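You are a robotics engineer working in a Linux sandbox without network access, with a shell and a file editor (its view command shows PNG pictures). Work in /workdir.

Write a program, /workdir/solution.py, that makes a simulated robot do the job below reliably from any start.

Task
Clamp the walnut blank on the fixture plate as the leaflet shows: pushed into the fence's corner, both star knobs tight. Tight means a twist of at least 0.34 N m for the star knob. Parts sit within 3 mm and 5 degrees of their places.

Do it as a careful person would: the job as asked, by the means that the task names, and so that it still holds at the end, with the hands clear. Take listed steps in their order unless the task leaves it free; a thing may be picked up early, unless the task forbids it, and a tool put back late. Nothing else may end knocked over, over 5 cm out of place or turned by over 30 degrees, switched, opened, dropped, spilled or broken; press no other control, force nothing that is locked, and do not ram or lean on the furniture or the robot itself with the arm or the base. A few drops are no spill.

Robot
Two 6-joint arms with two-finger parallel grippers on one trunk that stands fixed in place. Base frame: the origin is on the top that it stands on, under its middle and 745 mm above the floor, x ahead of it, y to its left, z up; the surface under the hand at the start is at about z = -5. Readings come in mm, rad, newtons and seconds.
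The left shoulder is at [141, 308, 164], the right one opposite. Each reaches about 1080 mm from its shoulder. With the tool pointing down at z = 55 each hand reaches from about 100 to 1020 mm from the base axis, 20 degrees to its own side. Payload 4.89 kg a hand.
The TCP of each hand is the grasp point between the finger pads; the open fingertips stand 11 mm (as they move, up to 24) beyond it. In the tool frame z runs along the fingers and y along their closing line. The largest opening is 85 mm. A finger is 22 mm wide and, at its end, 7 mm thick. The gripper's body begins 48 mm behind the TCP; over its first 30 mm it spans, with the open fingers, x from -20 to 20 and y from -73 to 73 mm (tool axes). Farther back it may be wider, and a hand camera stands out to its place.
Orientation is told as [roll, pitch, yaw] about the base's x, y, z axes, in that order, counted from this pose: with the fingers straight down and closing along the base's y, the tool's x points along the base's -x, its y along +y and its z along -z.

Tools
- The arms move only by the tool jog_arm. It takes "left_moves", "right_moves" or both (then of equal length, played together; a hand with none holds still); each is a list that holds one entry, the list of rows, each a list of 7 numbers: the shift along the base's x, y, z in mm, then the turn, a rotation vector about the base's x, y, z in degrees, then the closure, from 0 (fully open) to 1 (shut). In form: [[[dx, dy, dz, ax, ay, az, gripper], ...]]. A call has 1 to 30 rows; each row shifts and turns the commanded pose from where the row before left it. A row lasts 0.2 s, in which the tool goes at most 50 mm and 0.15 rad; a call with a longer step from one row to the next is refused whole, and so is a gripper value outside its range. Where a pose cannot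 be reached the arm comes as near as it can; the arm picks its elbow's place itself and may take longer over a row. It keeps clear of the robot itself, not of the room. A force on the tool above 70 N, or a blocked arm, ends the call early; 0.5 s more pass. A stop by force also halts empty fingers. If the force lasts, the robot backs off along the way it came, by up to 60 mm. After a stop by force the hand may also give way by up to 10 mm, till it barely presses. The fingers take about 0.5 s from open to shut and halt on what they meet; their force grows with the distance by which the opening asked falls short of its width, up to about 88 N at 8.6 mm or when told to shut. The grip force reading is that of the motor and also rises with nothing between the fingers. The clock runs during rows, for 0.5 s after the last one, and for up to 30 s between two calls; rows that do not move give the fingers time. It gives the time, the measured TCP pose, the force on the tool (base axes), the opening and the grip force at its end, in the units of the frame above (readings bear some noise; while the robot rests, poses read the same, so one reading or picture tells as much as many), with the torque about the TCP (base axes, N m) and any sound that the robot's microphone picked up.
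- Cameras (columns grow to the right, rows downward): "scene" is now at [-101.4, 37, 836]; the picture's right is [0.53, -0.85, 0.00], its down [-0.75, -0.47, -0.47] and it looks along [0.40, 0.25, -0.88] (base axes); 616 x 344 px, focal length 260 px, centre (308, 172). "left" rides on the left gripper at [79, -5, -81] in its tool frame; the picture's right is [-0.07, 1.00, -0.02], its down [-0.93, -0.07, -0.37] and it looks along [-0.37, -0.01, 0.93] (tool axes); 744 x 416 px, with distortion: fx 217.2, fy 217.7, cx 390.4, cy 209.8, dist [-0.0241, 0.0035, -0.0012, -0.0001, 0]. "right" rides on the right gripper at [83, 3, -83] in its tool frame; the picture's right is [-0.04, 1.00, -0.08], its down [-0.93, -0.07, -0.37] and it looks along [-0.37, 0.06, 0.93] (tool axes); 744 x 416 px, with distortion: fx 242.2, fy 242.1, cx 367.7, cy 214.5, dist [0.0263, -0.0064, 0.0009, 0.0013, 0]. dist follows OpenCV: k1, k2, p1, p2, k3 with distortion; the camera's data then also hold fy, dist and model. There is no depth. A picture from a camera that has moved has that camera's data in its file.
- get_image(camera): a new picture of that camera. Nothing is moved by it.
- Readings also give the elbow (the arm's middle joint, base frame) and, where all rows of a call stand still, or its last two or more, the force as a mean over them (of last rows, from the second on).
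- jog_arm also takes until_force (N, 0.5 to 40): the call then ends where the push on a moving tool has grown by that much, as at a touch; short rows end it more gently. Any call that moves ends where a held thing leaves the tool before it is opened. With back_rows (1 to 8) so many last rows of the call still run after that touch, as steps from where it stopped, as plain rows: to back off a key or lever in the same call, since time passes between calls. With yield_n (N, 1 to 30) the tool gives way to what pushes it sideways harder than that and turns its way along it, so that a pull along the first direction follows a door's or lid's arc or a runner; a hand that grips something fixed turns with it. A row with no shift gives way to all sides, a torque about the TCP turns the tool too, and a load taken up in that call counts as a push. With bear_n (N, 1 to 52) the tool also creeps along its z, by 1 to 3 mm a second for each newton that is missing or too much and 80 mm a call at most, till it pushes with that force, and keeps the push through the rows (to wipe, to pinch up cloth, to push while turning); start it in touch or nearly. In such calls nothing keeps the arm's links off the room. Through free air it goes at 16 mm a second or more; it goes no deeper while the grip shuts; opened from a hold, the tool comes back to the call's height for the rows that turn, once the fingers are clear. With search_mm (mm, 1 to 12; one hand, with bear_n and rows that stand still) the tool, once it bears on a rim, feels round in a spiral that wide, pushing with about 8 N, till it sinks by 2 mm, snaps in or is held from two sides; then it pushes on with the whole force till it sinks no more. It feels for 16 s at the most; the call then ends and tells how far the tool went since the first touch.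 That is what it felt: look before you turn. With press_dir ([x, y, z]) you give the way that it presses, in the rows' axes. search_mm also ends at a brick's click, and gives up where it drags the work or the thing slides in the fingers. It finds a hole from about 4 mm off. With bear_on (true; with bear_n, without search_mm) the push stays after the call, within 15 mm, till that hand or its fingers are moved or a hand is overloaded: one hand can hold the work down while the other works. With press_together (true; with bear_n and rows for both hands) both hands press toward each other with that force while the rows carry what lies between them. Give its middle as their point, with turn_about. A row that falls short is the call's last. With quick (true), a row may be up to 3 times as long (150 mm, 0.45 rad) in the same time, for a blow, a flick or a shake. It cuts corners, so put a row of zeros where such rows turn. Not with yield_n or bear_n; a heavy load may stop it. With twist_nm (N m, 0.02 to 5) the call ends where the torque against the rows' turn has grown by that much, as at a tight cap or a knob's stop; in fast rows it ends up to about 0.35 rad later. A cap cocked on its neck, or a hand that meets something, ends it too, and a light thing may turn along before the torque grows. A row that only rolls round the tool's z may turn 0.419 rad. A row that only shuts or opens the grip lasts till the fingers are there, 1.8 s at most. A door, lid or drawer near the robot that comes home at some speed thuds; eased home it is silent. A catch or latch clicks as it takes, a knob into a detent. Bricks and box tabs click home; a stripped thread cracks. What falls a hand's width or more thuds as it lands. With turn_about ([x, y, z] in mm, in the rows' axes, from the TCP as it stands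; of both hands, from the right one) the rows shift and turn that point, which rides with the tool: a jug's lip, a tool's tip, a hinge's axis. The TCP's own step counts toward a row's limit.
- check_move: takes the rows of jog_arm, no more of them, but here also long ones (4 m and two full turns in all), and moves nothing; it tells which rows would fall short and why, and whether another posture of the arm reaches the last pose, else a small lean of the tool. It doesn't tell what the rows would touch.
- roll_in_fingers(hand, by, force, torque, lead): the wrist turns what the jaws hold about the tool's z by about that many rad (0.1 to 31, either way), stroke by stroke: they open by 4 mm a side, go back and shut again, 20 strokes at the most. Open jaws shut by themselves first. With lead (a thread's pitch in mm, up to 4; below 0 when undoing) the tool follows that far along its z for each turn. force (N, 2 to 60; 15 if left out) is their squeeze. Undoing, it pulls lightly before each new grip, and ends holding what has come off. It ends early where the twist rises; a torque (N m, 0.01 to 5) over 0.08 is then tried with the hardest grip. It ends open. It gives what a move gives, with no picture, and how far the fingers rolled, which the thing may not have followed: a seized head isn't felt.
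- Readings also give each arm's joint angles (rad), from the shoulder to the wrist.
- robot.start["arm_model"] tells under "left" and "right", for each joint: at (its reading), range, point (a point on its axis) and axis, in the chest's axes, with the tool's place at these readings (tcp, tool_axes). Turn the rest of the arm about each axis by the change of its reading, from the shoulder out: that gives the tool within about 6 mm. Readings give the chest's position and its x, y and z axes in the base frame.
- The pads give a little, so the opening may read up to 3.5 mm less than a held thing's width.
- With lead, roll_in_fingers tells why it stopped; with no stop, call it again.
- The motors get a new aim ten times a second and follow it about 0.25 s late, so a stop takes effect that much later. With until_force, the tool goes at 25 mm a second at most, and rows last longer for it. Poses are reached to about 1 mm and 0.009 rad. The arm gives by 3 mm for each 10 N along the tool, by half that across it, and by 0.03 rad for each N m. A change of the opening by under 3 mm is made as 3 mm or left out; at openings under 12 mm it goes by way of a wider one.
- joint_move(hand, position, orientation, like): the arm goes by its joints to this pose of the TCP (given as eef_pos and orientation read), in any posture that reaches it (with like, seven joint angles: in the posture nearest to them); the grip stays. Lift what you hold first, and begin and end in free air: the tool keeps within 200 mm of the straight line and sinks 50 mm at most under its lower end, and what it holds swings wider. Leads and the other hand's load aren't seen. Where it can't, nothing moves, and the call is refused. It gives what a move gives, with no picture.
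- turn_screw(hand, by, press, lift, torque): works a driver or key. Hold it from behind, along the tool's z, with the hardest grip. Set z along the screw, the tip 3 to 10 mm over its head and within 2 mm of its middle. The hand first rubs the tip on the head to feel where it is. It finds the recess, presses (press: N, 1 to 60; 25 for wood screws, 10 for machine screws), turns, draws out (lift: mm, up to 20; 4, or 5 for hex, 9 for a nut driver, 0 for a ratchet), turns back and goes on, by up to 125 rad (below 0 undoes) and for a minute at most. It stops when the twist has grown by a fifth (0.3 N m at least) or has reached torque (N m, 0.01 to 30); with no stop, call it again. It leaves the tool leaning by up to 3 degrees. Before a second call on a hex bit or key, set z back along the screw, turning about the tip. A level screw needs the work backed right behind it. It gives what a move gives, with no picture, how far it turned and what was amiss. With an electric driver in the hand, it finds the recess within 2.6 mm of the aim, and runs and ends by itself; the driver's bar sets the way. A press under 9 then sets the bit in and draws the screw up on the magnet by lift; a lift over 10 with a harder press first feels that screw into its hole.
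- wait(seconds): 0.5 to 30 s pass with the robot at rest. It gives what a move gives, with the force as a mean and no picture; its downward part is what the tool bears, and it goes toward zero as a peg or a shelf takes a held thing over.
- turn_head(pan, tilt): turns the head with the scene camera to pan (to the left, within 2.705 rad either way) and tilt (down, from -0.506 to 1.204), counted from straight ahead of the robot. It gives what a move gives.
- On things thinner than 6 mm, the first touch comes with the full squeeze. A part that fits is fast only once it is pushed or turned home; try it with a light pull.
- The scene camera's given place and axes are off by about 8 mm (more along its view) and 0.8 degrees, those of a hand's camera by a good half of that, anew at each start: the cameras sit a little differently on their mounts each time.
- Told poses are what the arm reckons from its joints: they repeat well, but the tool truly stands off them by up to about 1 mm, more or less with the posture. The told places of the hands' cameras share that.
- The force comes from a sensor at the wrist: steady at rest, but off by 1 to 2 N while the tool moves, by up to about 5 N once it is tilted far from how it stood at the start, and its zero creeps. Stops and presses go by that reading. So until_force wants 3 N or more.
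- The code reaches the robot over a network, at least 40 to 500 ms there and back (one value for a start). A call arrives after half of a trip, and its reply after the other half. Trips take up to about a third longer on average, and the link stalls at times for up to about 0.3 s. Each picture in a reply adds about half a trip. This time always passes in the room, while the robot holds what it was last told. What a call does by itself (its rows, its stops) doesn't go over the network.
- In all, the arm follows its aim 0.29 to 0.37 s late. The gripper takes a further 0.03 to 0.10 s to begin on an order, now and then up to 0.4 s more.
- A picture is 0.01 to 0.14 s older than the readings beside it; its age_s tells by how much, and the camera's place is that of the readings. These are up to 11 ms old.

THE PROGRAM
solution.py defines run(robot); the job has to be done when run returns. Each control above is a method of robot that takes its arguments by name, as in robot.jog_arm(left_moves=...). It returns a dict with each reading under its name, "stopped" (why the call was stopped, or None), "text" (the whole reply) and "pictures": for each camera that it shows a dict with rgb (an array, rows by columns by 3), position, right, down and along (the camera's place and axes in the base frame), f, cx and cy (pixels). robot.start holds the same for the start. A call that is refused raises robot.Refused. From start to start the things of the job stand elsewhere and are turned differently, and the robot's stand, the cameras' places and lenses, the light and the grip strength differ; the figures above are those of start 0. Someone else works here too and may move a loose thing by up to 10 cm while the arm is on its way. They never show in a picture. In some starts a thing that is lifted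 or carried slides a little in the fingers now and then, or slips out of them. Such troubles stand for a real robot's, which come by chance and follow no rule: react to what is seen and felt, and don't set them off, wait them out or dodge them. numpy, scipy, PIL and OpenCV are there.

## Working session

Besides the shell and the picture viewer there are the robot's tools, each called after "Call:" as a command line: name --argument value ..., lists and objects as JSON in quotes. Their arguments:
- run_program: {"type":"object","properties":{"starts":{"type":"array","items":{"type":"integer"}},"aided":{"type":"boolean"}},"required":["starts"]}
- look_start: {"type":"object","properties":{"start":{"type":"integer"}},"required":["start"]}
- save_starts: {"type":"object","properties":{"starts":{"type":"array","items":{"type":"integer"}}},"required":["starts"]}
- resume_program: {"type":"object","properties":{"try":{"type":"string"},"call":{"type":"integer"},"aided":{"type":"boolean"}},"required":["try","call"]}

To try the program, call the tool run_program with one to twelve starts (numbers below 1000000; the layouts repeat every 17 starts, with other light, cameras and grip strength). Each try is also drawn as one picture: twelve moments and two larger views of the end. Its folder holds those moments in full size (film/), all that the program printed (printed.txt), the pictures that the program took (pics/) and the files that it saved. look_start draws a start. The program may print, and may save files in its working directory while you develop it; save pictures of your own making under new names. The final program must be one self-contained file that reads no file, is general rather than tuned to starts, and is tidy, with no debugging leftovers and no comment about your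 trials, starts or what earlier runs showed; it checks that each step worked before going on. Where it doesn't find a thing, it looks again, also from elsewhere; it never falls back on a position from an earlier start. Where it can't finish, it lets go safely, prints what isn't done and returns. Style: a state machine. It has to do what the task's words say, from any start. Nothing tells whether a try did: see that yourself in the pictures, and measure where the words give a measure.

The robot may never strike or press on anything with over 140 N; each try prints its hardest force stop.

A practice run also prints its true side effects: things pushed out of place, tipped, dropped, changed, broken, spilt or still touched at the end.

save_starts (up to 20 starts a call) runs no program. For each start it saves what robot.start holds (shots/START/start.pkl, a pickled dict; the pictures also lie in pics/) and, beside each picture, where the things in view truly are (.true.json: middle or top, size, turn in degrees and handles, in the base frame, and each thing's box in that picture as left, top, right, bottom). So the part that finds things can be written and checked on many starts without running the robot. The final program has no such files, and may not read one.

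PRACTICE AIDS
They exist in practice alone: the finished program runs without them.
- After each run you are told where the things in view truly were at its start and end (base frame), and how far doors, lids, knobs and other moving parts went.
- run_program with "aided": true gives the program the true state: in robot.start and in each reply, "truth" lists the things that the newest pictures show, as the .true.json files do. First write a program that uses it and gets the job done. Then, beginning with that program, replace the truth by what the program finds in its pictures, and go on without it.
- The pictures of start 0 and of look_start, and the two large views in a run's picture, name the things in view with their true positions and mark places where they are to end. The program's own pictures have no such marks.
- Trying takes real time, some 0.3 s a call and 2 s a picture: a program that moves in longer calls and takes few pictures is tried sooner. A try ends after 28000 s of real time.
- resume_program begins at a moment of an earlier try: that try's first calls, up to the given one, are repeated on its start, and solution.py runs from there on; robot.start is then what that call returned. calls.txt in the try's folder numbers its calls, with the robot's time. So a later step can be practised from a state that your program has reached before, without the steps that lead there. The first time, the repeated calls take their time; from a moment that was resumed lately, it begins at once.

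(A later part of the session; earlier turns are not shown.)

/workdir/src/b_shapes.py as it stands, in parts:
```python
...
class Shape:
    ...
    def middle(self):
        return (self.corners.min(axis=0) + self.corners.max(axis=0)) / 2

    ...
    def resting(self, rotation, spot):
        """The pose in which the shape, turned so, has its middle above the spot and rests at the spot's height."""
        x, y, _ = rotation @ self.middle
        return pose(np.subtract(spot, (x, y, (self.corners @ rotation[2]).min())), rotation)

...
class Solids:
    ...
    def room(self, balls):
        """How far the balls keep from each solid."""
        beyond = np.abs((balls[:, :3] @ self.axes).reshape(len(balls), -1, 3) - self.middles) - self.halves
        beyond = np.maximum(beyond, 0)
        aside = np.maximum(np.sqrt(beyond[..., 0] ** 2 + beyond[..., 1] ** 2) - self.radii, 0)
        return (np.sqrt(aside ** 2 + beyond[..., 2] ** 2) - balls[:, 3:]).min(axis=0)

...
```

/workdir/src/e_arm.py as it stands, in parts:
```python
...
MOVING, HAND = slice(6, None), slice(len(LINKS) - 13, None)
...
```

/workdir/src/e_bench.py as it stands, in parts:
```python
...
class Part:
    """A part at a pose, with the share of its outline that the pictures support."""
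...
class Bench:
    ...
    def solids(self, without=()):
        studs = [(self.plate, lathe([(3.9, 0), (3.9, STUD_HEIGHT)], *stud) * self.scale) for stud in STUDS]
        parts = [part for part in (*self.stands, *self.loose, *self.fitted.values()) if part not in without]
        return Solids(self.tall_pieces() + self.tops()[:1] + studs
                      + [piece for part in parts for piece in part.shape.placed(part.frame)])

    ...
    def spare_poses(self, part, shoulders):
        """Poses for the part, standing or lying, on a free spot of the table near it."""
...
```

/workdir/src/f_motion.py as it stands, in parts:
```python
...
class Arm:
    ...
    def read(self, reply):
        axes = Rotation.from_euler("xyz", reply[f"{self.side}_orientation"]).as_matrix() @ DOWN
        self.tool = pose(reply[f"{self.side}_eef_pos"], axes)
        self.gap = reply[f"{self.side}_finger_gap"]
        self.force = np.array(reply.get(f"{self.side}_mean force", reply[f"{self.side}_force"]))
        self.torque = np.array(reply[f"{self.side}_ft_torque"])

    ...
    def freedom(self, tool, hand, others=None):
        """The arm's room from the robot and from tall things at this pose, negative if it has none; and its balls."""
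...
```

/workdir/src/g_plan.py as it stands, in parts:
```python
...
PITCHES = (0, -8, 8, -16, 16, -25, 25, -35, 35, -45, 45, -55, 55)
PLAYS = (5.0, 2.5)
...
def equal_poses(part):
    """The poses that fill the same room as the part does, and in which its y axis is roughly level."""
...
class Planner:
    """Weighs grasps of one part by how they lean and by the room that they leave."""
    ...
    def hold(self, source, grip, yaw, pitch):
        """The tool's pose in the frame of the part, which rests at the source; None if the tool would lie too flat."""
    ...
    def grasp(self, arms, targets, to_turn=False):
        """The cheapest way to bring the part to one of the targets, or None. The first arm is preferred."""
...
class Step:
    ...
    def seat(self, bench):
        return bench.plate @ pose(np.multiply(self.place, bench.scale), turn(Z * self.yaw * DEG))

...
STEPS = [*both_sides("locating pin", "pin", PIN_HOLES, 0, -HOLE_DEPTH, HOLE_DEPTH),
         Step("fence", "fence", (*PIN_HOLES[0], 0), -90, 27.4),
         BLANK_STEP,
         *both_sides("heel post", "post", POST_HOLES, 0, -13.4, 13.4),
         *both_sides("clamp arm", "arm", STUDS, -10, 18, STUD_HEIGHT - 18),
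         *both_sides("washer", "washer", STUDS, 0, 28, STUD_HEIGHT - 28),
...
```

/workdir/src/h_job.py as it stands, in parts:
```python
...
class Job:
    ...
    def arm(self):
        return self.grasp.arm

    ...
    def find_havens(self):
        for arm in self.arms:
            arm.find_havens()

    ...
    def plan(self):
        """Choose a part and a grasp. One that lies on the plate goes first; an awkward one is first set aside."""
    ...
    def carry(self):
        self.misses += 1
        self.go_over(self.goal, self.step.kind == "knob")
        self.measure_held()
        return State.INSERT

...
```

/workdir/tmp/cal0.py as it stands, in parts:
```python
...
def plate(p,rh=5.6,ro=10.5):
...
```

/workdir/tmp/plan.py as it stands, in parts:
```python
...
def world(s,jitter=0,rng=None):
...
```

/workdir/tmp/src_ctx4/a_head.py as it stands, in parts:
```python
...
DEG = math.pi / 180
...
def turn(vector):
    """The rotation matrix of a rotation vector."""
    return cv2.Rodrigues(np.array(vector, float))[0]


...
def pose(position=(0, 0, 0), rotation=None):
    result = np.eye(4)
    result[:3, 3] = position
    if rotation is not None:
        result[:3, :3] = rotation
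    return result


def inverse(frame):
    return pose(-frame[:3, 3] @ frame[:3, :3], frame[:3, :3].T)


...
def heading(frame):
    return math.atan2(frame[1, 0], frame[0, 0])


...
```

```bash
cd /workdir && sed -n 291,540p src/h_job.py
```

```text
        return State.INSERT

    def insert(self):
        """Lower the part to its target, feeling for the way in if it lands on a rim."""
        arm, step = self.arm, self.step
        entry = step.entry * self.bench.scale
        arm.descend([arm.shaft(self.goal)[0][0], shifted(self.goal, Z * (entry + 7))])
        goal = self.plate_shift(self.measure_held()) @ self.goal
        arm.move([shifted(goal, Z * (entry + 4))], swing=0.05)
        short = self.bench.shortfall(carry_balls(goal, hand_balls(round(arm.gap))), self.grasp.target[:3, 3])
        bottom, deep_enough = goal[2, 3] + (short or -2.5), goal[2, 3] + short + (3 if step.kind == "knob" else 2)
        trace("above", way_between(goal, arm.tool) * (1, 1, 1, 57, 57, 57))
        arm.feel(Z * (bottom - arm.aim[2, 3]))
        trace("lower", way_between(goal, arm.tool) * (1, 1, 1, 57, 57, 57), arm.force)
        if arm.tool[2, 3] > deep_enough and step is not BLANK_STEP:
            arm.follow([arm.aim] * 3, search_mm=min(2 + self.misses, 5), bear_n=8)
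            arm.feel(Z * min(bottom - arm.aim[2, 3], -1))
            trace("SEARCHED", way_between(goal, arm.tool) * (1, 1, 1, 57, 57, 57), arm.force)
        self.check_grip()
        if arm.tool[2, 3] > deep_enough:
            raise Setback(f"the {step.name} doesn't go home")
        return {"blank": State.PUSH_HOME, "knob": State.START_THREAD}.get(step.kind, State.RELEASE)

    def slide_into_corner(self):
        """Slide the held blank against both legs of the fence. Tells whether it met them."""
        along_x, along_y, _ = self.bench.plate[:3, :3].T
        touches = [self.arm.feel(shift, step=0.7) for shift in (7 * along_x, 9 * along_y, 4 * along_x)]
        trace("slide", touches, self.arm.force)
        return all(touches[1:])

    def push_home(self):
        if not (self.slide_into_corner() or self.slide_into_corner()):
            raise Setback("the blank doesn't meet the fence")
        return State.RELEASE

    def start_thread(self):
        """Turn the knob on until a light pull shows that its thread has caught."""
        arm, axis = self.arm, self.grasp.target[:3, 3]
        sweep = max(len(Planner(self.bench, self.grasp.part).sweep(arm, arm.tool, axis)), 1) * STROKE_UNIT
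        axis = (arm.tool @ self.held)[:3, 3]
        arm.follow([shifted(arm.aim, -1.5 * Z)])
        arm.screw(axis, -sweep, twist_nm=SNUG_TWIST)
        self.check_grip()
        start = arm.tool
        caught = arm.feel(5 * Z, force=4, step=0.7)
        trace("pull", caught, round(sweep / DEG), arm.tool[2, 3] - self.goal[2, 3], arm.force)
        if not caught:
            if sweep > 3 * STROKE_UNIT:
                raise Setback(f"the thread of the {self.step.name} doesn't catch")
            arm.follow([start], step=2)
        return State.RELEASE

    def release(self):
        self.grasp.part.frame = self.arm.tool @ self.held
        self.let_go()
        return State.CHECK

    def measure_seated(self, step, part, views):
        """Where these views show a part that should be at its seat: its pose, its distance from the seat, support."""
        bench = self.bench
        seat, shift = step.seat(bench), self.plate_shift(views[0]) if len(views) == 1 else np.eye(4)
        starts = [seat]
        if step.kind == "knob":
            starts = [pose((*seat[:2, 3], part.frame[2, 3]), turn(Z * yaw * DEG)) for yaw in range(0, 72, 12)]
        spread = [2, 2, 0, 0, 0, 0 if step.kind in ROUND else 0.08]
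        frame, support = max((fit_pose(views, part.shape_on_plate, shift @ start, spread, solids=bench.solids([part]))
                              for start in starts), key=itemgetter(1))
        frame = inverse(shift) @ frame
        trace("check", round(support, 2), (frame - seat)[:2, 3] @ bench.plate[:2, :2], step.name)
        return frame, length((frame - seat)[:2, 3]), support

    def accept(self, views, least):
        """Count the step as done, if these views show its part at its seat."""
        step, part = self.step, self.grasp.part
        frame, distance, support = self.measure_seated(step, part, views)
        if support < least or distance > 2.5:
            return False
        part.frame = frame if step.kind == "knob" else step.seat(self.bench)
        self.bench.fitted[self.to_fit.pop(0)] = part
        if step.kind == "knob":
            self.to_run_down.append(step)
        self.progress()
        return True

    def progress(self):
        self.setbacks, self.lost_at, self.bench.bumps, self.bench.leeway = 0, None, [], 0.0

    def check(self):
        """See that the part sits in its place, and that the blank has stayed in its corner."""
        views, blank = [self.arm.look()], self.bench.fitted.get(BLANK_STEP)
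        if not self.accept(views, 0.38):
            return State.RECHECK
        if blank and not self.to_tighten:
            frame, distance, support = self.measure_seated(BLANK_STEP, blank, views)
            if support > 0.45 and distance > 2:
                blank.frame = frame
                return State.RETAKE_BLANK
        return State.CHOOSE

    def recheck(self):
        views = self.scout.close_views(self.lost_at)
        if not (views and self.accept(views, 0.5)):
            raise Setback(f"the {self.step.name} isn't seen in its place")
        return State.CHOOSE

    def retake_blank(self):
        blank = self.bench.fitted[BLANK_STEP]
        grasp = Planner(self.bench, blank, PLAYS[-1]).grasp(self.usable_arms(), equal_poses(blank))
        if not grasp:
            raise Setback("there is no room to push the blank back into its corner")
        self.grasp = grasp
        self.go_over(grasp.source @ grasp.hold)
        self.reach_down()
        self.arm.set_opening(grasp.width - TURNING_SQUEEZES[0])
        self.slide_into_corner()
        blank.frame = BLANK_STEP.seat(self.bench)
        self.let_go()
        return State.CHOOSE

    # ------------------------------------------------------------ the knobs

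    def take_knob(self, step, firmly):
        """Bring the open fingers around a knob on its stud. Returns how far the hand can turn it in one stroke."""
        knob = self.bench.fitted[step]
        planner = Planner(self.bench, knob)
        for _ in range(3):
            grasp = planner.turning(self.usable_arms(), firmly)
            if not grasp:
                raise Setback(f"there is no room to turn the {step.name}")
            self.grasp = grasp
            tool = self.go_over(grasp.source @ grasp.hold, True)[-1]
            frame, _, support = self.measure_seated(step, knob, [self.arm.look()])
            angle = wrap(heading(frame) - heading(knob.frame), 72 * DEG) if support > 0.4 else 0.0
            knob.frame, grasp.source = knob.frame @ spin(angle), grasp.source @ spin(angle)
            trace("turning", self.arm.side, round(angle / DEG), round(math.acos(min(1, -grasp.hold[2, 2])) / DEG))
            if abs(angle) < 6 * DEG:
                break
        self.reach_down()
        self.bench.bumps.pop()
        return len(planner.sweep(self.arm, tool, knob.frame[:3, 3])) * STROKE_UNIT

    def turn_knob(self, knob, angle, **options):
        """Turn the gripped knob. Tells why the turn ended early, if it did."""
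        before, axis = self.arm.tool, knob.frame[:3, 3]
        reason = self.arm.screw(axis, angle, **options)
        turned = wrap(heading(self.arm.tool @ inverse(before)) - angle / 2) + angle / 2
        knob.frame = along_thread(knob.frame, axis, turned)
        return reason

    def run_down(self):
        """Turn a knob, stroke by stroke, until it sits snug on its washer."""
        step = self.to_run_down[0]
        sweep, knob = self.take_knob(step, False), self.bench.fitted[step]
        grasp, arm = self.grasp, self.arm
        while knob.frame[2, 3] > step.seat(self.bench)[2, 3] - 3.5:
            idle, start = arm.force, knob.frame
            arm.set_opening(grasp.width - 4)
            reason = self.turn_knob(knob, -sweep, twist_nm=SNUG_TWIST)
            trace("stroke", reason and reason[-25:], round(arm.gap - grasp.width, 2), arm.force - idle, arm.torque, round(knob.frame[2, 3] - step.seat(self.bench)[2, 3], 1))
            knob.frame = shifted(knob.frame, np.clip(0.15 * (arm.force - idle), -0.7, 0.7) * (1, 1, 0))
            if reason and "torque" in reason:
                self.let_go()
                self.to_tighten.insert(0, self.to_run_down.pop(0))
                return State.CHOOSE
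            if reason:
                raise Setback(f"the {step.name} stopped turning: {reason}")
            arm.set_opening(grasp.opening)
            grasp.source = shifted(grasp.source, (knob.frame - start)[:3, 3])
            arm.move([grasp.source @ spin(angle) @ grasp.hold for angle in np.linspace(-sweep, 0, 36)])
        knob.frame = shifted(knob.frame, 6 * Z)
        raise Setback(f"the {step.name} doesn't come down on its washer")

    def tighten(self):
        """Turn a snug knob on in small steps until the wrist feels the twist. Pads that slip are squeezed harder."""
        step = self.to_tighten[0]
        sweep, knob = self.take_knob(step, True), self.bench.fitted[step]
        arm, twists = self.arm, []

        def twist():
            return arm.torque[2] + np.cross(arm.tool[:3, 3] - knob.frame[:3, 3], arm.force)[2] / 1000

        idle = twist()
        arm.set_opening(self.grasp.width - TURNING_SQUEEZES[min(self.slips, len(TURNING_SQUEEZES) - 1)])
        while len(twists) < 5 or np.median(twists[-5:]) < TIGHT_TWIST:
            if len(twists) >= 10 and np.median(twists[-5:]) < np.median(twists[-10:-5]) + 0.03:
                trace("TWISTS", round(arm.gap - self.grasp.width, 2), round(idle, 2), *np.round(twists, 2))
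                if np.median(twists) < SNUG_TWIST / 2:
                    self.to_run_down.append(self.to_tighten.pop(0))
                    raise Setback(f"the {step.name} still turns freely")
                self.slips += 1
                raise Setback(f"the pads slip on the {step.name}")
            if len(twists) * 3 * DEG >= sweep or self.turn_knob(knob, -3 * DEG):
                raise Setback(f"the {step.name} needs a new grip")
            twists.append(twist() - idle)
        trace("TWISTS", round(arm.gap - self.grasp.width, 2), round(idle, 2), *np.round(twists, 2))
        print(f"The {step.name} is tight at {np.median(twists[-5:]):.2f} N m.")
        self.to_tighten.pop(0)
        self.progress()
        self.let_go()
        return State.CHOOSE

    # ------------------------------------------------------------ ending, and getting over a setback

    def inspect(self):
        """Look over the finished work and tell of any part that is seen off its seat."""
        views = self.scout.close_views(self.bench.plate[:3, 3] + 20 * Z, 2, (160, 240))
        for step, part in self.bench.fitted.items() if views else ():
            _, distance, support = self.measure_seated(step, part, views)
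            if support > 0.5 and distance > 3 and step.kind != "washer":
                print(f"Not done: the {step.name} sits {distance:.0f} mm off its place.")
        return State.PARK

    def recover(self):
        """Bring the hand back up to the deck, and decide how to go on."""
        patient = self.setbacks < PATIENCE
        if self.held is not None:
            self.check_grip()
            self.arm.rise()
            if self.aside or self.misses >= 3 or not patient:
                self.grasp.target, self.aside = self.grasp.source, True
            return State.SET_ASIDE if self.aside else State.CARRY
        if self.grasp:
            self.let_go()
        if not patient:
            return State.PARK
        if not self.scout.ready_arms:
            return State.FIND_PLATE
        if self.misses and self.lost_at is not None:
            self.misses, part = 0, self.grasp.part
            part.frame = self.grasp.target
            if not self.aside and length((part.middle - self.lost_at)[:2]) < 15:
                return State.RECHECK
        return State.CHOOSE

    def park(self):
        for arm in self.arms:
            arm.rise()
        if self.bench.plate is not None:
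            work = np.array([[*self.bench.plate[:3, 3], 170]])
            for arm in self.arms:
                if room_between(arm.balls()[HAND], work) < 0:
                    arm.make_way(work, work)
        return State.DONE


def run(robot):
    Job(robot).run()
```

```bash
cd /workdir && cat tmp/why.py && cat tmp/sim.py && cat tmp/ed.py && ls runs | tail -20
```

```text
import sys;A=sys.argv[1:];sys.argv=sys.argv[:1]
from dev import *
exec(open('/workdir/tmp/plan.py').read().split("if __name__")[0])
s,kind=int(A[0]),A[1]
b,arms=world(s)
for a in arms:a.find_havens()
p=min((p for p in b.loose if p.kind==kind),key=lambda p:min(length((p.middle-x)[:2]) for x in SH.values()));print(p.middle,b.table,heading(p.frame)/DEG)
P=Planner(b,p)
for grip in P.grips:
  for a in arms:
    out=[]
    for pitch in sorted(PITCHES):
        best=(-99,-99,-99)
        for yaw in (0,math.pi):
          for src in equal_poses(p):
            h=P.hold(src,grip,yaw,pitch*DEG)
            if h is None:continue
            r=a.freedom(src@h,P.fingers)[0]
            if r<-10:continue
            sh=a.shaft(src@h,np.vstack([P.fingers,load_balls(p.shape,h)]))[1]
            best=max(best,(min(r,sh),r,sh,P.strain(a,src@h,load_balls(p.shape,h))))
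        out.append('   .   ' if best[0]==-99 else '%3d/%2d%s'%(*best[1:3],'*' if best[3]<1e9 else ' '))
    print(grip.round(),a.side[0],*out)
"""kinematic dry run of the job: no vision, no contact"""
import sys;A=sys.argv[1:];sys.argv=sys.argv[:1]
import dev;from dev import *
exec(open('/workdir/tmp/plan.py').read().split("if __name__")[0])
class Refused(Exception):pass
class Bot(Fake):
    Refused=Refused
    def __init__(s,n):
        super().__init__(n);s.o=dict(s.start);s.T={h:tool_of(s.o,h) for h in SH};s.rows=0
    def check_move(s,**k):return {'text':'every row is in reach'}
    def wait(s,**k):return s.o
    def jog_arm(s,**k):
        h='left' if 'left_moves' in k else 'right'
        for r in k[h+'_moves'][0]:s.T[h]=nudged(s.T[h],np.r_[r[:3],np.multiply(r[3:6],DEG)]);s.rows+=1
        s.o.update({h+'_eef_pos':s.T[h][:3,3],h+'_orientation':Rotation.from_matrix(s.T[h][:3,:3]@DOWN).as_euler('xyz'),h+'_finger_gap':85.2*(1-r[6]),'stopped':None});return s.o
POOL=[carry(inverse(d['plate']),t['centre']) for d in pickle.load(open('/workdir/tmp/layouts.pkl','rb')).values() for t in d['T'] if t['name'].split()[-1] in SHAPES and 'washer' not in t['name']]
def dry(s,seed):
    b,_=world(s);r=Bot(s);j=Job(r);j.bench.__dict__.update(b.__dict__);b=j.bench;out=[];rng=np.random.default_rng(seed)
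    dev.trace=lambda *a:out.append('!'+a[1][0]) if a[0]=='NOTE travel' else None
    for a in j.arms:a.mount.calibrated=True;a.chance=rng;a.look=lambda:b.views[0]
    j.find_havens()
    if seed:
        for p in b.loose:
            for _ in range(20):
                q=Part(p.kind,p.shape,nudged(p.frame,np.r_[rng.normal(size=2)*25,0,0,0,rng.uniform(-3,3)]))
                if seed>100:q.frame=shifted(q.frame,(carry(b.plate,POOL[rng.integers(len(POOL))]+rng.normal(size=3)*15)-q.middle)*(1,1,0))
                if p.kind!='washer' and b.solids([p]).room(np.pad(carry(q.frame,q.shape.corners),((0,0),(0,1)))).min()>22 and b.solids([p]).room(q.core).min()>22 and min(length((q.middle-x)[:2]) for x in SH.values())>108 and length(q.middle[:2])>90:p.frame=q.frame;break
    for a in j.arms:
        T=j.scout.plate_viewpoints(a);list(j.scout.look_from(a,T[:5]+list(a.viewpoints(j.scout.table_points(),(200,300),12))[:3]))
    t0=time.time();b.bumps=[]
    while j.to_fit:
        st=j.step
        for _ in range(4):
            try:
                nx=j.plan()
                if nx is State.LOOK_FOR:out.append(str(j.lost_at.round()));break
                if nx is not State.APPROACH or j.aside:out.append('!!'+nx.name+' '+st.kind+str(j.grasp.part.middle));b.loose.remove(j.grasp.part);break
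                g=j.grasp;a=g.arm;j.held=None;a.load=NO_LOAD
                j.go_over(g.source@g.hold);a.move(a.shaft(g.source@g.hold)[0]);a.set_opening(g.width);j.held=inverse(g.hold);a.load=load_balls(g.part.shape,g.hold);a.rise()
                a.move(j.go_over(j.goal,st.kind=='knob'));j.let_go();b.loose.remove(g.part)
                out.append('~'*(b.leeway>0)+'%s%.0f/%d'%(a.side[0].upper(),g.cost,round(math.acos(min(1,-g.hold[2,2]))/DEG)));break
            except Setback as e:out.append('!!'+st.kind)
        b.fitted[j.to_fit.pop(0)]=Part(st.kind,b.shapes[st.kind],st.seat(b));j.progress()
    for st in STEPS[-2:]:
        for f in(0,1):
            P=Planner(b,b.fitted[st]);g=P.turning(j.usable_arms(),f)
            if not g:out.append('!!noturn');continue
            j.grasp=g
            try:j.go_over(g.source@g.hold,True)
            except Setback as e:out.append('!!turn')
            out.append('%s*%d'%(g.arm.side[0],len(P.sweep(g.arm,g.source@g.hold,g.source[:3,3]))))
    j.park()
    return '%d.%d %.0fs %s'%(s,seed,time.time()-t0,' '.join(out))
if __name__=='__main__':
    from multiprocessing import Pool
    for l in Pool(os.cpu_count()).starmap(dry,[(s,int(A[0])) for s in (map(int,A[1:]) if A[1:] else range(17))],1):print(l if os.environ.get('ALL') else ' '.join(w for i,w in enumerate(l.split()) if i<2 or not re.fullmatch(r'[LR]\d+/\d+|[lr]\*[3-7]',w)))
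def sub(p,*pairs):
    p='/workdir/src/'+p+'.py';s=open(p).read()
    for a,b in pairs:
        assert s.count(a)==1,(p,a,s.count(a))
        s=s.replace(a,b)
    open(p,'w').write(s)
def cut(p,a,b,new):
    p='/workdir/src/'+p+'.py';s=open(p).read();i=s.index(a);j=s.index(b,i+1) if b else len(s)
    open(p,'w').write(s[:i]+new+s[j:])
021_start15
021_start2
021_start3
021_start6
021_start9
022_start0
023_start18
023_start20
023_start21
023_start22
023_start23
023_start24
023_start25
023_start27
023_start28
023_start29
024_start34
024_start38
024_start42
024_start46
```

```bash
cd /workdir && cat tmp/drops.py && tail -30 runs/024_start46/trace.txt && grep -n "survey\|calibrated" runs/024_start46/trace.txt runs/024_start42/trace.txt
```

```text
DROP_KINDS=('pin','fence','blank','post','arm','washer','knob')
def run(robot):
    job=Job(robot);done=set();rng=np.random.default_rng(int(robot.start['pictures']['scene']['rgb'].sum()));plain=Arm.follow;count=[None]
    def follow(arm,tools,step=42.0,swing=0.14,**o):
        if len(arm.load) and job.to_fit and job.step not in done and not job.aside and job.step.kind in DROP_KINDS:
            if count[0] is None:count[0]=int(rng.choice([rng.integers(5,9),rng.integers(8,22)]))
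            P=in_steps([arm.aim,*tools],step,swing)
            if o or count[0]<len(P):
                j=0 if o else min(count[0],27);P=P[:j+3];count[0]=None;done.add(job.step)
                k=arm.rows(P)
                for r in k[arm.side+'_moves'][0][j:]:r[6]=max(0,r[6]-18/85)
                arm.read(robot.jog_arm(**k));arm.aim=arm.tool;plain(arm,[arm.aim]*2)
                trace('NOTE test drop',arm.tool[:3,3])
                return 'test drop'
            count[0]-=len(P)
        return plain(arm,tools,step,swing,**o)
    Arm.follow=follow
    job.run()
[982] -- CHOOSE right washer
[982] -- PLAN right washer
[982] SETBACK there is no room to take the right washer
[982] -- RECOVER right washer
[983] -- CHOOSE right washer
[983] -- LOOK_FOR right washer
[987] look_for washer 1 [549. 365.  -2.] 0.62 [510. 347.   6.] 0.47 [533. 345.   6.] 0.43
[1001] examine washer [548.88 364.68  -1.79] 3 [549.07 364.57  -1.79] 0.85 0
[1001] -- CHOOSE right washer
[1001] -- PLAN right washer
[1001] SETBACK there is no room to take the right washer
[1001] -- RECOVER right washer
[1002] -- CHOOSE right washer
[1002] -- LOOK_FOR right washer
[1006] look_for washer 1 [549. 365.  -2.] 0.73 [517. 349.   6.] 0.42 [531. 429.   6.] 0.35
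[1020] examine washer [549.43 365.27  -1.79] 3 [549.07 364.62  -1.79] 0.80 0
[1020] -- CHOOSE right washer
[1020] -- PLAN right washer
[1020] SETBACK there is no room to take the right washer
[1020] -- RECOVER right washer
[1021] -- CHOOSE right washer
[1021] -- LOOK_FOR right washer
[1025] look_for washer 1 [549. 365.  -2.] 0.57 [509. 342.   6.] 0.54 [533. 346.   6.] 0.33
[1037] examine washer [548.9  364.72  -1.79] 3 [549.13 364.58  -1.79] 0.81 0
[1037] -- CHOOSE right washer
[1037] -- PLAN right washer
[1037] SETBACK there is no room to take the right washer
[1037] -- RECOVER right washer
[1040] -- PARK right washer
[1040] cpu 195
runs/024_start46/trace.txt:3:[35] calibrated left 162 7 [-4.11  2.16  7.57  0.13  0.12  0.65] [372.54 437.74  14.77] 0.9461
runs/024_start46/trace.txt:4:[66] calibrated right 69 7 [  3.36  -3.33 -12.56   0.01  -0.13   0.16] [372.47 437.25  14.58] 0.9461
runs/024_start46/trace.txt:6:[89] survey 19 0.85 rack 0.81 block 0.90 blank 0.81 fence 0.96 knob 0.93 knob 0.89 arm 0.94 arm 0.87 post 0.92 post 0.89 pin 0.92 pin 0.78 washer 0.73 washer 0.65
runs/024_start42/trace.txt:3:[32] calibrated left 223 7 [-0.87  2.97  5.8  -0.01 -0.01 -0.52] [344.15  49.09  12.36] 0.9558
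runs/024_start42/trace.txt:4:[65] calibrated right 219 7 [-3.81 -1.34 -5.97 -0.1  -0.1  -0.07] [344.32  48.89  12.31] 0.9558
runs/024_start42/trace.txt:6:[90] survey 19 0.94 rack 0.77 block 0.93 blank 0.91 fence 0.92 knob 0.86 knob 0.84 arm 0.93 arm 0.92 post 0.87 post 0.85 pin 0.93 pin 0.90 washer 0.80 washer 0.79
```

```bash
cd /workdir && cat tmp/plan.py | head -40; cat > tmp/why2.py <<'E'
import sys;A=sys.argv[1:];sys.argv=sys.argv[:1]
from dev import *
exec(open('/workdir/tmp/plan.py').read().split("if __name__")[0])
b,arms=world(12)
for a in arms:a.find_havens()
p=[p for p in b.loose if p.kind=='washer'][0]
p.frame=pose((549,365,b.table))
print(b.plate[:3,3],heading(b.plate)/DEG,carry(inverse(b.plate),p.middle),carry(inverse(b.leaflet.frame),p.middle),b.leaflet.shape.corners,[ (s.kind,carry(inverse(b.plate),s.middle)) for s in b.stands])
for play in PLAYS:
  P=Planner(b,p,play)
  for a in arms:
    for pitch in sorted(PITCHES):
        res=[]
        for src in equal_poses(p):
            h=P.hold(src,P.grips[0],0,pitch*DEG)
            t=src@h
            r,balls=a.freedom(t,P.fingers)
            if balls is None:continue
            g=P.solids.room(balls[HAND]).min()
            res.append((round(min(r-6,g),1),round(r,1),round(g,1),round(heading(src)/DEG)))
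        print(play,a.side,pitch,sorted(res)[-2:])
E
./py tmp/why2.py
```

```text
from dev import *
class Fake:
    def __init__(s,n): s.start=pickle.load(open(f'shots/{n}/start.pkl','rb'))
def world(s,jitter=0,rng=None):
    d=survey(s);b=Bench();b.set_plate(d['plate'],d['scale']);b.views=[v for v in d['V'] if v.hand=='left' and v.tag!='start']
    for t in d['T']:
        k=t['name'].split()[-1]
        if t['name']=='fixture leaflet':b.leaflet=Part('leaflet',LEAFLET.scaled(t['size'][0]/399),pose((*t['centre'][:2],b.table),turn(Z*(heading(b.plate)+wrap(t['yaw']*DEG-heading(b.plate),math.pi/2)))))
        if k in SHAPES:
            sh=b.shapes[k];c=[]
            for dy in(0,90,180,270):
                R=turn(Z*(t['yaw']+dy)*DEG)@turn(Y*(90*DEG if t['tilt']>45 else 0));f=sh.resting(R,(*t['centre'][:2],b.table+8*(k=='washer')))
                V=b.best_views(b.views,f[:3,3],b.tall,2);c.append(fit_pose(V,sh,f,[1,1,0,0,0,.05],(2,)) if V else (f,0))
            b.loose.append(Part(k,sh,max(c,key=itemgetter(1))[0]))
    b.tall=Solids(b.tall_pieces());dz=b.table-b.plate[2,3]
    b.stands=[Part('rack',RACK,b.plate@pose((155,0,dz))),Part('block',BLOCK.scaled(b.scale),b.plate@pose((-48,-233,dz)))]
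    r=Fake(s);L,R=Arm(r,'left',b),Arm(r,'right',b);L.partner=R;R.partner=L;L.mount.calibrated=True
    return b,[L,R]
if __name__=='__main__':
  for s in list(map(int,sys.argv[1:])):
    b,arms=world(s);out=[];t0=time.time()
    for st in STEPS:
        seat=Part(st.kind,b.shapes[st.kind],st.seat(b.plate,b.scale))
        T=equal_poses(seat) if st.kind!='knob' else [shifted(seat.frame,7*Z)@spin(a*DEG) for a in range(0,360,18)]
        G=[g for p in b.loose if p.kind==st.kind for g in [Planner(b,p).grasp(arms,T,st.kind=='knob')] if g]
        if G:
            g=min(G,key=attrgetter('cost'));b.loose.remove(g.part);g.arm.mount.calibrated=True
            out.append('%s %s%.0f/%d'%(st.kind[:2],g.arm.side[0].upper(),g.cost,round(math.acos(-g.hold[2,2])/DEG)))
        else:out.append(st.kind+' NONE')
        b.fitted.append(seat)
    print(s,'%.0fs'%(time.time()-t0),' | '.join(out),flush=True)
[373.05 436.55  14.49] -9.750708247516558 [185.5  -40.7  -16.88] [-107.74 -108.78    2.37] [[ -91.14 -198.5     5.97]
 [ -91.14  198.5     5.97]
 [  51.34  198.5   250.74]
 [  51.34 -198.5   250.74]] [('rack', array([155.  ,   0.  , -14.93])), ('block', array([ -48.  , -233.  ,   -9.94]))]
5.0 left -55 [(np.float64(-11.0), np.float64(-5.0), np.float64(-5.0), 45), (np.float64(-9.5), np.float64(-3.5), np.float64(-3.5), -60)]
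5.0 left -45 [(np.float64(-8.8), np.float64(-1.1), np.float64(-8.8), -30), (np.float64(-8.8), np.float64(2.5), np.float64(-8.8), -15)]
5.0 left -35 [(np.float64(-7.8), np.float64(-1.8), np.float64(-1.8), 0), (np.float64(-5.7), np.float64(0.3), np.float64(0.3), -15)]
5.0 left -25 [(np.float64(-9.5), np.float64(-3.5), np.float64(-3.5), 15), (np.float64(-7.6), np.float64(-1.6), np.float64(-1.6), -15)]
5.0 left -16 [(np.float64(-9.5), np.float64(-3.5), np.float64(-3.5), 15), (np.float64(-8.6), np.float64(-2.6), np.float64(-2.6), -15)]
5.0 left -8 [(np.float64(-9.5), np.float64(-3.5), np.float64(-3.5), 15), (np.float64(-8.1), np.float64(-2.1), np.float64(-2.1), -15)]
5.0 left 0 [(np.float64(-8.7), np.float64(-2.7), np.float64(-2.7), 0), (np.float64(-6.3), np.float64(-0.3), np.float64(-0.3), -15)]
5.0 left 8 [(np.float64(-5.8), np.float64(0.2), np.float64(0.2), 0), (np.float64(-3.2), np.float64(2.8), np.float64(2.8), -15)]
5.0 left 16 [(np.float64(-4.0), np.float64(2.0), np.float64(2.0), 0), (np.float64(-2.9), np.float64(3.1), np.float64(3.1), -15)]
5.0 left 25 [(np.float64(-9.5), np.float64(-3.5), np.float64(-3.5), 150), (np.float64(-7.6), np.float64(-1.6), np.float64(-1.6), 165)]
5.0 left 35 [(np.float64(-9.2), np.float64(-3.2), np.float64(-3.2), 150), (np.float64(-5.7), np.float64(0.3), np.float64(0.3), 165)]
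5.0 left 45 [(np.float64(-7.1), np.float64(-1.1), np.float64(-1.1), 150), (np.float64(-3.5), np.float64(2.5), np.float64(2.5), 165)]
5.0 left 55 [(np.float64(-4.8), np.float64(1.2), np.float64(0.9), 150), (np.float64(-1.2), np.float64(4.8), np.float64(4.8), 165)]
5.0 right -55 [(np.float64(-12.2), np.float64(-6.2), np.float64(-6.2), 60), (np.float64(-11.0), np.float64(-5.0), np.float64(-5.0), 45)]
5.0 right -45 [(np.float64(-8.9), np.float64(0.5), np.float64(-8.9), 0), (np.float64(-8.8), np.float64(2.5), np.float64(-8.8), -15)]
5.0 right -35 [(np.float64(-7.8), np.float64(-1.8), np.float64(-1.8), 0), (np.float64(-5.7), np.float64(0.3), np.float64(0.3), -15)]
5.0 right -25 [(np.float64(-9.5), np.float64(-3.5), np.float64(-3.5), 15), (np.float64(-7.6), np.float64(-1.6), np.float64(-1.6), -15)]
5.0 right -16 [(np.float64(-9.5), np.float64(-3.5), np.float64(-3.5), 15), (np.float64(-8.6), np.float64(-2.6), np.float64(-2.6), -15)]
5.0 right -8 [(np.float64(-9.5), np.float64(-3.5), np.float64(-3.5), 0), (np.float64(-9.5), np.float64(-3.5), np.float64(-3.5), 15)]
5.0 right 0 []
5.0 right 8 [(np.float64(-11.0), np.float64(-5.0), np.float64(-5.0), -60), (np.float64(-9.5), np.float64(-3.5), np.float64(-3.5), -165)]
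5.0 right 16 [(np.float64(-9.5), np.float64(-3.5), np.float64(-3.5), 180), (np.float64(-8.6), np.float64(-2.6), np.float64(-2.6), 165)]
5.0 right 25 [(np.float64(-9.5), np.float64(-3.5), np.float64(-3.5), 180), (np.float64(-7.6), np.float64(-1.6), np.float64(-1.6), 165)]
5.0 right 35 [(np.float64(-7.8), np.float64(-1.8), np.float64(-1.8), 180), (np.float64(-5.7), np.float64(0.3), np.float64(0.3), 165)]
5.0 right 45 [(np.float64(-5.5), np.float64(0.5), np.float64(0.5), 180), (np.float64(-3.5), np.float64(2.5), np.float64(2.5), 165)]
5.0 right 55 [(np.float64(-3.3), np.float64(2.7), np.float64(2.1), 180), (np.float64(-1.2), np.float64(4.8), np.float64(4.8), 165)]
2.5 left -55 [(np.float64(-10.1), np.float64(-4.1), np.float64(-4.1), 45), (np.float64(-9.5), np.float64(-3.5), np.float64(-3.5), -60)]
2.5 left -45 [(np.float64(-8.8), np.float64(-0.8), np.float64(-8.8), -30), (np.float64(-8.8), np.float64(2.5), np.float64(-8.8), -15)]
2.5 left -35 [(np.float64(-7.7), np.float64(-1.7), np.float64(-1.7), 0), (np.float64(-5.7), np.float64(0.3), np.float64(0.3), -15)]
2.5 left -25 [(np.float64(-9.5), np.float64(-3.5), np.float64(-3.5), 15), (np.float64(-7.6), np.float64(-1.6), np.float64(-1.6), -15)]
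2.5 left -16 [(np.float64(-9.5), np.float64(-3.5), np.float64(-3.5), 15), (np.float64(-8.6), np.float64(-2.6), np.float64(-2.6), -15)]
2.5 left -8 [(np.float64(-9.5), np.float64(-3.5), np.float64(-3.5), 15), (np.float64(-8.1), np.float64(-2.1), np.float64(-2.1), -15)]
2.5 left 0 [(np.float64(-8.5), np.float64(-2.5), np.float64(-2.5), 0), (np.float64(-6.3), np.float64(-0.3), np.float64(-0.3), -15)]
2.5 left 8 [(np.float64(-5.5), np.float64(0.5), np.float64(0.5), 0), (np.float64(-3.2), np.float64(2.8), np.float64(2.8), -15)]
2.5 left 16 [(np.float64(-3.6), np.float64(2.4), np.float64(2.4), 0), (np.float64(-2.9), np.float64(3.1), np.float64(3.1), -15)]
2.5 left 25 [(np.float64(-9.5), np.float64(-3.5), np.float64(-3.5), 150), (np.float64(-7.6), np.float64(-1.6), np.float64(-1.6), 165)]
2.5 left 35 [(np.float64(-8.9), np.float64(-2.9), np.float64(-2.9), 150), (np.float64(-5.7), np.float64(0.3), np.float64(0.3), 165)]
2.5 left 45 [(np.float64(-6.8), np.float64(-0.8), np.float64(-0.8), 150), (np.float64(-3.5), np.float64(2.5), np.float64(2.5), 165)]
2.5 left 55 [(np.float64(-4.6), np.float64(1.4), np.float64(0.9), 150), (np.float64(-1.2), np.float64(4.8), np.float64(4.8), 165)]
2.5 right -55 [(np.float64(-11.0), np.float64(-5.0), np.float64(-5.0), 60), (np.float64(-10.1), np.float64(-4.1), np.float64(-4.1), 45)]
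2.5 right -45 [(np.float64(-8.9), np.float64(0.5), np.float64(-8.9), 0), (np.float64(-8.8), np.float64(2.5), np.float64(-8.8), -15)]
2.5 right -35 [(np.float64(-7.7), np.float64(-1.7), np.float64(-1.7), 0), (np.float64(-5.7), np.float64(0.3), np.float64(0.3), -15)]
2.5 right -25 [(np.float64(-9.5), np.float64(-3.5), np.float64(-3.5), 15), (np.float64(-7.6), np.float64(-1.6), np.float64(-1.6), -15)]
2.5 right -16 [(np.float64(-9.5), np.float64(-3.5), np.float64(-3.5), 15), (np.float64(-8.6), np.float64(-2.6), np.float64(-2.6), -15)]
2.5 right -8 [(np.float64(-9.5), np.float64(-3.5), np.float64(-3.5), 0), (np.float64(-9.5), np.float64(-3.5), np.float64(-3.5), 15)]
2.5 right 0 []
2.5 right 8 [(np.float64(-10.5), np.float64(-4.5), np.float64(-4.5), -60), (np.float64(-9.5), np.float64(-3.5), np.float64(-3.5), -165)]
2.5 right 16 [(np.float64(-8.6), np.float64(-2.6), np.float64(-2.6), 165), (np.float64(-8.5), np.float64(-2.5), np.float64(-2.5), -45)]
2.5 right 25 [(np.float64(-9.5), np.float64(-3.5), np.float64(-3.5), 180), (np.float64(-7.6), np.float64(-1.6), np.float64(-1.6), 165)]
2.5 right 35 [(np.float64(-7.7), np.float64(-1.7), np.float64(-1.7), 180), (np.float64(-5.7), np.float64(0.3), np.float64(0.3), 165)]
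2.5 right 45 [(np.float64(-5.5), np.float64(0.5), np.float64(0.5), 180), (np.float64(-3.5), np.float64(2.5), np.float64(2.5), 165)]
2.5 right 55 [(np.float64(-3.2), np.float64(2.8), np.float64(2.1), 180), (np.float64(-1.2), np.float64(4.8), np.float64(4.8), 165)]
```

```bash
cd /workdir && cp -r src tmp/src_ctx5 && cat > tmp/flip.py <<'E'
import sys;A=sys.argv[1:];sys.argv=sys.argv[:1]
from dev import *
exec(open('/workdir/tmp/plan.py').read().split("if __name__")[0])
def one(s):
    b,arms=world(s);rng=np.random.default_rng(s)
    for a in arms:a.find_havens()
    b.loose=[p for p in b.loose if p.kind=='knob']
    for st in STEPS[:-2]:b.fitted[st]=Part(st.kind,b.shapes[st.kind],st.seat(b))
    out=[];t0=time.time()
    for p in b.loose:
        p.frame=p.shape.resting(turn(Z*rng.uniform(0,6))@turn(Y*math.pi),(*p.middle[:2],b.table))
        T=b.spare_poses(p,[a.shoulder for a in arms])
        g=Planner(b,p).grasp(arms,T)
        out.append(g and '%s %.0f %d->%d'%(g.arm.side[0],g.cost,math.acos(-(g.source@g.hold)[2,2])/DEG+.5,math.acos(-(g.target@g.hold)[2,2])/DEG+.5))
    return s,out,round(time.time()-t0)
from multiprocessing import Pool
for l in Pool(2).map(one,range(int(A[0]))):print(l)
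E
./py tmp/flip.py 8
```

```text
(0, [None, None], 0)
(1, [None, None], 0)
(2, [None, None], 0)
(3, [None, None], 0)
(4, [None, None], 0)
(5, [None, None], 0)
(6, [None, None], 0)
(7, [None, None], 0)
```

```bash
cd /workdir && grep -n "examine knob\|test drop" runs/024_start42/trace.txt | tail -22; cat tmp/crop.py; sed -n 1,80p dev.py
```

```text
421:[726] SETBACK the left arm was held up: test drop
460:[782] NOTE test drop [ 205.4 -119.7  119.7]
461:[782] SETBACK the left arm was held up: test drop
468:[799] examine knob [ 244.35 -126.94   23.25] 3 [ 261.51 -100.09    5.09] 0.68 180
517:[922] examine knob [ 263.33 -102.31    5.09] 3 [ 263.04 -105.49    6.55] 0.67 178
526:[952] examine knob [ 262.73 -102.43    5.09] 3 [ 263.53 -104.91    5.09] 0.69 180
535:[980] examine knob [ 268.49 -103.55    5.09] 3 [ 262.13 -104.64    5.09] 0.59 180
544:[1008] examine knob [ 262.11 -103.25    5.09] 3 [ 261.9  -104.8     5.09] 0.66 180
553:[1038] examine knob [ 266.99 -104.36    5.09] 3 [ 261.33 -105.25    6.31] 0.67 178
562:[1066] examine knob [ 264.98 -105.27    5.09] 3 [ 262.09 -104.82    5.09] 0.68 180
571:[1094] examine knob [ 261.68 -102.83    5.09] 3 [ 263.66 -105.65    5.09] 0.64 180
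580:[1124] examine knob [ 268.77 -105.27    5.09] 3 [ 262.32 -104.54    5.09] 0.67 180
589:[1156] examine knob [ 263.25 -103.26    5.09] 3 [ 262.67 -102.88    5.09] 0.66 180
598:[1188] examine knob [ 264.27 -101.45    5.09] 3 [ 264.16 -106.25    5.09] 0.69 180
607:[1219] examine knob [ 265.74 -103.19    5.09] 3 [ 263.05 -105.09    5.09] 0.66 180
616:[1251] examine knob [ 264.65 -101.99    5.09] 3 [ 263.83 -104.94    5.09] 0.72 180
625:[1279] examine knob [ 267.64 -104.17    5.09] 3
628:[1303] examine knob [ 138.14 -337.37    5.09] 3
630:[1320] examine knob [ 361.5  -379.43    5.09] 3
632:[1338] examine knob [ 142.79 -405.35    5.09] 3
634:[1358] examine knob [-117.33 -266.5     5.09] 3
637:[1377] examine knob [ -22.07 -471.18    5.09] 2
"""crop.py RUN x y z halfwidth_mm calls...  -> tmp/a.png"""
import sys;A=sys.argv[1:]
from dev import *
V,P,sc,log=views_of('runs/'+A[0]);ims=[]
for spec in A[1:]:
    p,w,cs=spec.split(':');p=np.array(p.split(','),float);w=float(w);a,b=map(int,cs.split('-'))
    for i in sorted(V):
        if a<=i<=b:
            v=V[i];c=v.project(p);px=2*w*v.focal[0]/((p-v.eye[:3,3])@v.eye[:3,2]);k=330/px
            im=cv2.warpAffine(v.raw[:,:,::-1].copy(),np.array([[k,0,165-k*c[0]],[0,k,165-k*c[1]]]),(330,330),flags=cv2.INTER_CUBIC)
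            im=(255*(im/255.)**.7).astype(np.uint8);cv2.putText(im,str(i),(3,15),0,.5,(0,255,0));ims.append(im)
sheet(ims,min(4,len(ims)))
"""dev helper: loads the source pieces into one namespace"""
import glob,pickle,sys,time
for _f in sorted(glob.glob('/workdir/src/*.py')):
    exec(compile(open(_f).read(),_f,'exec'))
np.set_printoptions(precision=2,suppress=True,linewidth=160)
def tool_of(r,h):
    return pose(r[h+'_eef_pos'],Rotation.from_euler('xyz',r[h+'_orientation']).as_matrix()@np.diag([-1.,1,-1]))
def load_log(path,mounts=None):
    mounts=mounts or {h:Mount() for h in('left','right','scene')}
    out=[]
    for l in pickle.load(open(path,'rb')):
        h=l['hand'];v=View(l['o']['pictures'][h],mounts[h],*((tool_of(l['r'],h),l['r'][h+'_finger_gap']) if h!='scene' else ()))
        v.tag=l['tag'];v.hand=h;v.truth=l['o'].get('truth');v.r=l['r'];out.append(v)
    return out
def overlay(view,items,size=400,pad=15,gamma=.7,box_=None):
    cs=[Contour(view,s,c,2) for s,c in items]
    P=np.vstack([view.project(c) for s,c in items])
    lo=P.min(0)-pad;hi=P.max(0)+pad;c=(lo+hi)/2;w=min(max(hi-lo),760)
    if box_: c=np.array(box_[:2]);w=box_[2]
    k=size/w;M=np.array([[k,0,size/2-k*c[0]],[0,k,size/2-k*c[1]]])
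    im=cv2.warpAffine(view.raw[:,:,::-1].copy(),M,(size,size),flags=cv2.INTER_CUBIC)
    im=(255*(im/255.)**gamma).astype(np.uint8)
    for C in cs:
        for p,h in zip(C.pixels,C.hits):
            q=M@[*p,1];cv2.circle(im,(int(round(q[0])),int(round(q[1]))),1,(0,255,0) if h else (255,0,255),-1)
    return im[::-1,::-1].copy() if view.tool is not None else im
def sheet(ims,cols,path='/workdir/tmp/a.png'):
    ims=list(ims)
    while len(ims)%cols: ims.append(ims[0]*0)
    cv2.imwrite(path,np.vstack([np.hstack(ims[i:i+cols]) for i in range(0,len(ims),cols)]))
def topdown(view,z,xr,yr,res):
    xs=np.arange(xr[1],xr[0],-res);ys=np.arange(yr[1],yr[0],-res)
    G=np.stack([*np.meshgrid(xs,ys,indexing='ij'),np.full((len(xs),len(ys)),z)],-1)
    return cv2.remap(view.raw[:,:,::-1].copy(),view.project(G).astype(np.float32),None,cv2.INTER_CUBIC)
def load_survey(path):
    d=pickle.load(open(path,'rb'));M={h:Mount() for h in('left','right','scene')};V=[];T={}
    for l in d['log']:
        v=View(l['pic'],M[l['hand']],l['tool'],l['gap'],l['body']);v.tag=l['tag'];v.hand=l['hand'];V.append(v)
        for t in (l['truth'] or []) if not isinstance(l['truth'],dict) else l['truth']['things']: T[(t['name'],*t['centre'][:2])]=t
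    d.update(V=V,M=M,T=list(T.values()));del d['log'];return d
def extra(o):
    known=('clock','left_','right_','chest','head pan','left joints','right joints')
    return [l for l in o['text'].split('\n') if not l.startswith(known)]
SH={'left':np.array([60,420,164.]),'right':np.array([60,-420,164.])}
def survey(s):
    r=pickle.load(open('/workdir/tmp/cals.pkl','rb'))[s];d=load_survey(r['f']);d['plate'],d['scale']=r['plate'],r['scale']
    for h in('left','right'):d['M'][h].error=nudged(np.eye(4),r[h]);d['M'][h].calibrated=True
    d['table']=d['plate'][2,3]-20*d['scale'];return d
import re,os
def views_of(run):
    log=pickle.load(open(run+'/tap.pkl','rb'));M={h:Mount() for h in('left','right','scene')};tr=open(run+'/trace.txt').read();first=None
    for m in re.finditer(r'calibrated (\w+) \d+ \d+ \[(.*?)\] \[(.*?)\] ([\d.]+)',tr):
        M[m[1]].error=nudged(np.eye(4),np.array(m[2].split(),float)/(1,1,1,57,57,57));M[m[1]].calibrated=True;first=first or m
    files=sorted(f for f in glob.glob(run+'/pics/*.png') if int(os.path.basename(f).split('_')[0])>0);files.sort(key=lambda f:int(os.path.basename(f).split('_')[0]))
    files=files[len(files)-sum(n=='get_image' for n,_,_ in log):];V={};last=None
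    for i,(n,k,o) in enumerate(log):
        if 'left_eef_pos' in o:last=o
        if n=='get_image':
            h=k['camera'];f=files.pop(0);V[i]=View(dict(o['pictures'][h],rgb=cv2.imread(f)[:,:,::-1]),M[h],tool_of(last,h),last[h+'_finger_gap']);V[i].file=f;V[i].hand=h
    v=next(iter(V.values()));sc=float(first[4]);P=next(filter(None,map(find_plate,V.values())))[0]
    P=fit_pose(list(V.values())[:7],PLATE_MARKS.scaled(sc),pose(np.array(first[3].split(),float),turn(Z*heading(P))),[0,0,0,0,0,.05])[0]
    return V,P,sc,log
def calls(run,pat):
    return [int(m[1]) for m in re.finditer(r'\[(\d+)\] '+pat,open(run+'/trace.txt').read())]
def trace(*a):print(*a)
```

```bash
cd /workdir && sed -n 460,535p runs/024_start42/trace.txt | cut -c1-150; ./py tmp/crop.py 024_start42 262,-104,5:50:786-799 262,-104,5:50:905-922
```

```text
[782] NOTE test drop [ 205.4 -119.7  119.7]
[782] SETBACK the left arm was held up: test drop
[782] -- RECOVER left star knob
[782] SETBACK the left star knob slipped out
[782] -- RECOVER left star knob
[783] -- CHOOSE left star knob
[783] -- LOOK_FOR left star knob
[787] look_for knob 1 [ 244. -127.   23.] 0.25
[799] examine knob [ 244.35 -126.94   23.25] 3 [ 261.51 -100.09    5.09] 0.68 180
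[799] -- CHOOSE left star knob
[799] -- PLAN left star knob
[799] grasp left 2.0 0 [ 362.75 -209.99    5.09] False 5.0
[799] -- APPROACH left star knob
[803] sight knob 0.94 [-0.31  0.35  0.    0.    0.   -0.06]
[803] -- PICK left star knob
[806] sight knob 0.91 [-0.07  0.07  0.    0.    0.    0.06]
[809] closed -0.2 [ 0.11  0.25  0.13 -0.08 -0.39 -0.24] [-0.96  0.05  0.95]
[811] -- CARRY left star knob
[815] held 0.18 [ 0.05 -0.    0.    0.    0.   -0.02]
[815] slid 0.93 [ 5.65 -0.3   0.    0.    0.   -0.06]
[815] -- INSERT left star knob
[818] held 0.88 [-0.24  0.4   0.    0.    0.    0.04]
[818] slid 0.88 [-0.24  0.4   0.    0.    0.    0.04]
[818] plate 0.91 [-0.12  0.23 -0.01 -0.   -0.    0.03]
[819] above [ 0.12  0.    5.83  0.18 -0.23 -0.16]
[820] lower [-0.18  0.2   1.73  0.07 -0.18 -0.16] [ 0.  -0.2  0.4]
[820] -- START_THREAD left star knob
[824] pull True 252 0.9182281201536853 [-0.1 -0.3 -0.8]
[824] -- RELEASE left star knob
[827] -- CHECK left star knob
[829] plate 0.89 [ 0.11  0.23 -0.15 -0.    0.    0.01]
[829] check 0.86 [-0.34  0.12] left star knob
[829] plate 0.93 [ 0.11  0.25 -0.13 -0.    0.    0.  ]
[829] check 0.92 [1.17 0.81] blank
[829] -- CHOOSE right star knob
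[829] -- RUN_DOWN right star knob
[834] plate 0.96 [-0.1   0.12  0.07 -0.   -0.    0.01]
[834] check 0.93 [-0.05  0.24] left star knob
[834] turning left -1 0
[838] stroke None -0.2 [ 0.3 -0.2 -0.9] [-0.02 -0.08 -0.01] 7.0
[844] stroke None -0.2 [-0.2  0.  -3.2] [ 0.05 -0.08  0.01] 6.1
[850] stroke None -0.2 [ 0.7  0.5 -2.3] [ 0.02 -0.09  0.01] 5.2
[856] stroke None -0.2 [-0.8  1.   0.1] [-0.43 -0.18  0.02] 4.3
[862] stroke None -0.2 [ 0.9  2.6 -0.3] [ 0.07 -0.15  0.01] 3.5
[868] stroke None -0.2 [ 0.1 -0.2 -0.5] [ 0.02 -0.09  0.01] 2.6
[874] stroke None -0.2 [-0.4  1.5  0.2] [-0.28 -0.18 -0.01] 1.7
[880] stroke None -0.2 [ 0.7 -4.2 -0.2] [ 0.12 -0.16 -0.03] 0.8
[886] stroke None -0.2 [-0.1  3.8  0.5] [-0.03 -0.18  0.01] -0.0
[891] stroke e is now the measured one -0.2 [ 0.  -0.4  0.3] [ 0.2  -0.21 -0.21] -0.4
[894] -- CHOOSE right star knob
[894] -- PLAN right star knob
[894] -- DRAG right star knob
[899] SETBACK the right star knob had to be drawn clear
[899] -- RECOVER right star knob
[902] -- CHOOSE right star knob
[902] -- LOOK_FOR right star knob
[906] look_for knob 1 [ 263. -102.    5.] 0.73
[922] examine knob [ 263.33 -102.31    5.09] 3 [ 263.04 -105.49    6.55] 0.67 178
[922] -- CHOOSE right star knob
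[922] -- PLAN right star knob
[922] -- DRAG right star knob
[929] SETBACK the right star knob had to be drawn clear
[929] -- RECOVER right star knob
[932] -- CHOOSE right star knob
[932] -- LOOK_FOR right star knob
[938] look_for knob 1 [ 263. -102.    5.] 0.68
[952] examine knob [ 262.73 -102.43    5.09] 3 [ 263.53 -104.91    5.09] 0.69 180
[952] -- CHOOSE right star knob
[952] -- PLAN right star knob
[952] -- DRAG right star knob
[959] SETBACK the right star knob had to be drawn clear
[959] -- RECOVER right star knob
[962] -- CHOOSE right star knob
[962] -- LOOK_FOR right star knob
[966] look_for knob 1 [ 268. -104.    5.] 0.73
[980] examine knob [ 268.49 -103.55    5.09] 3 [ 262.13 -104.64    5.09] 0.59 180
```

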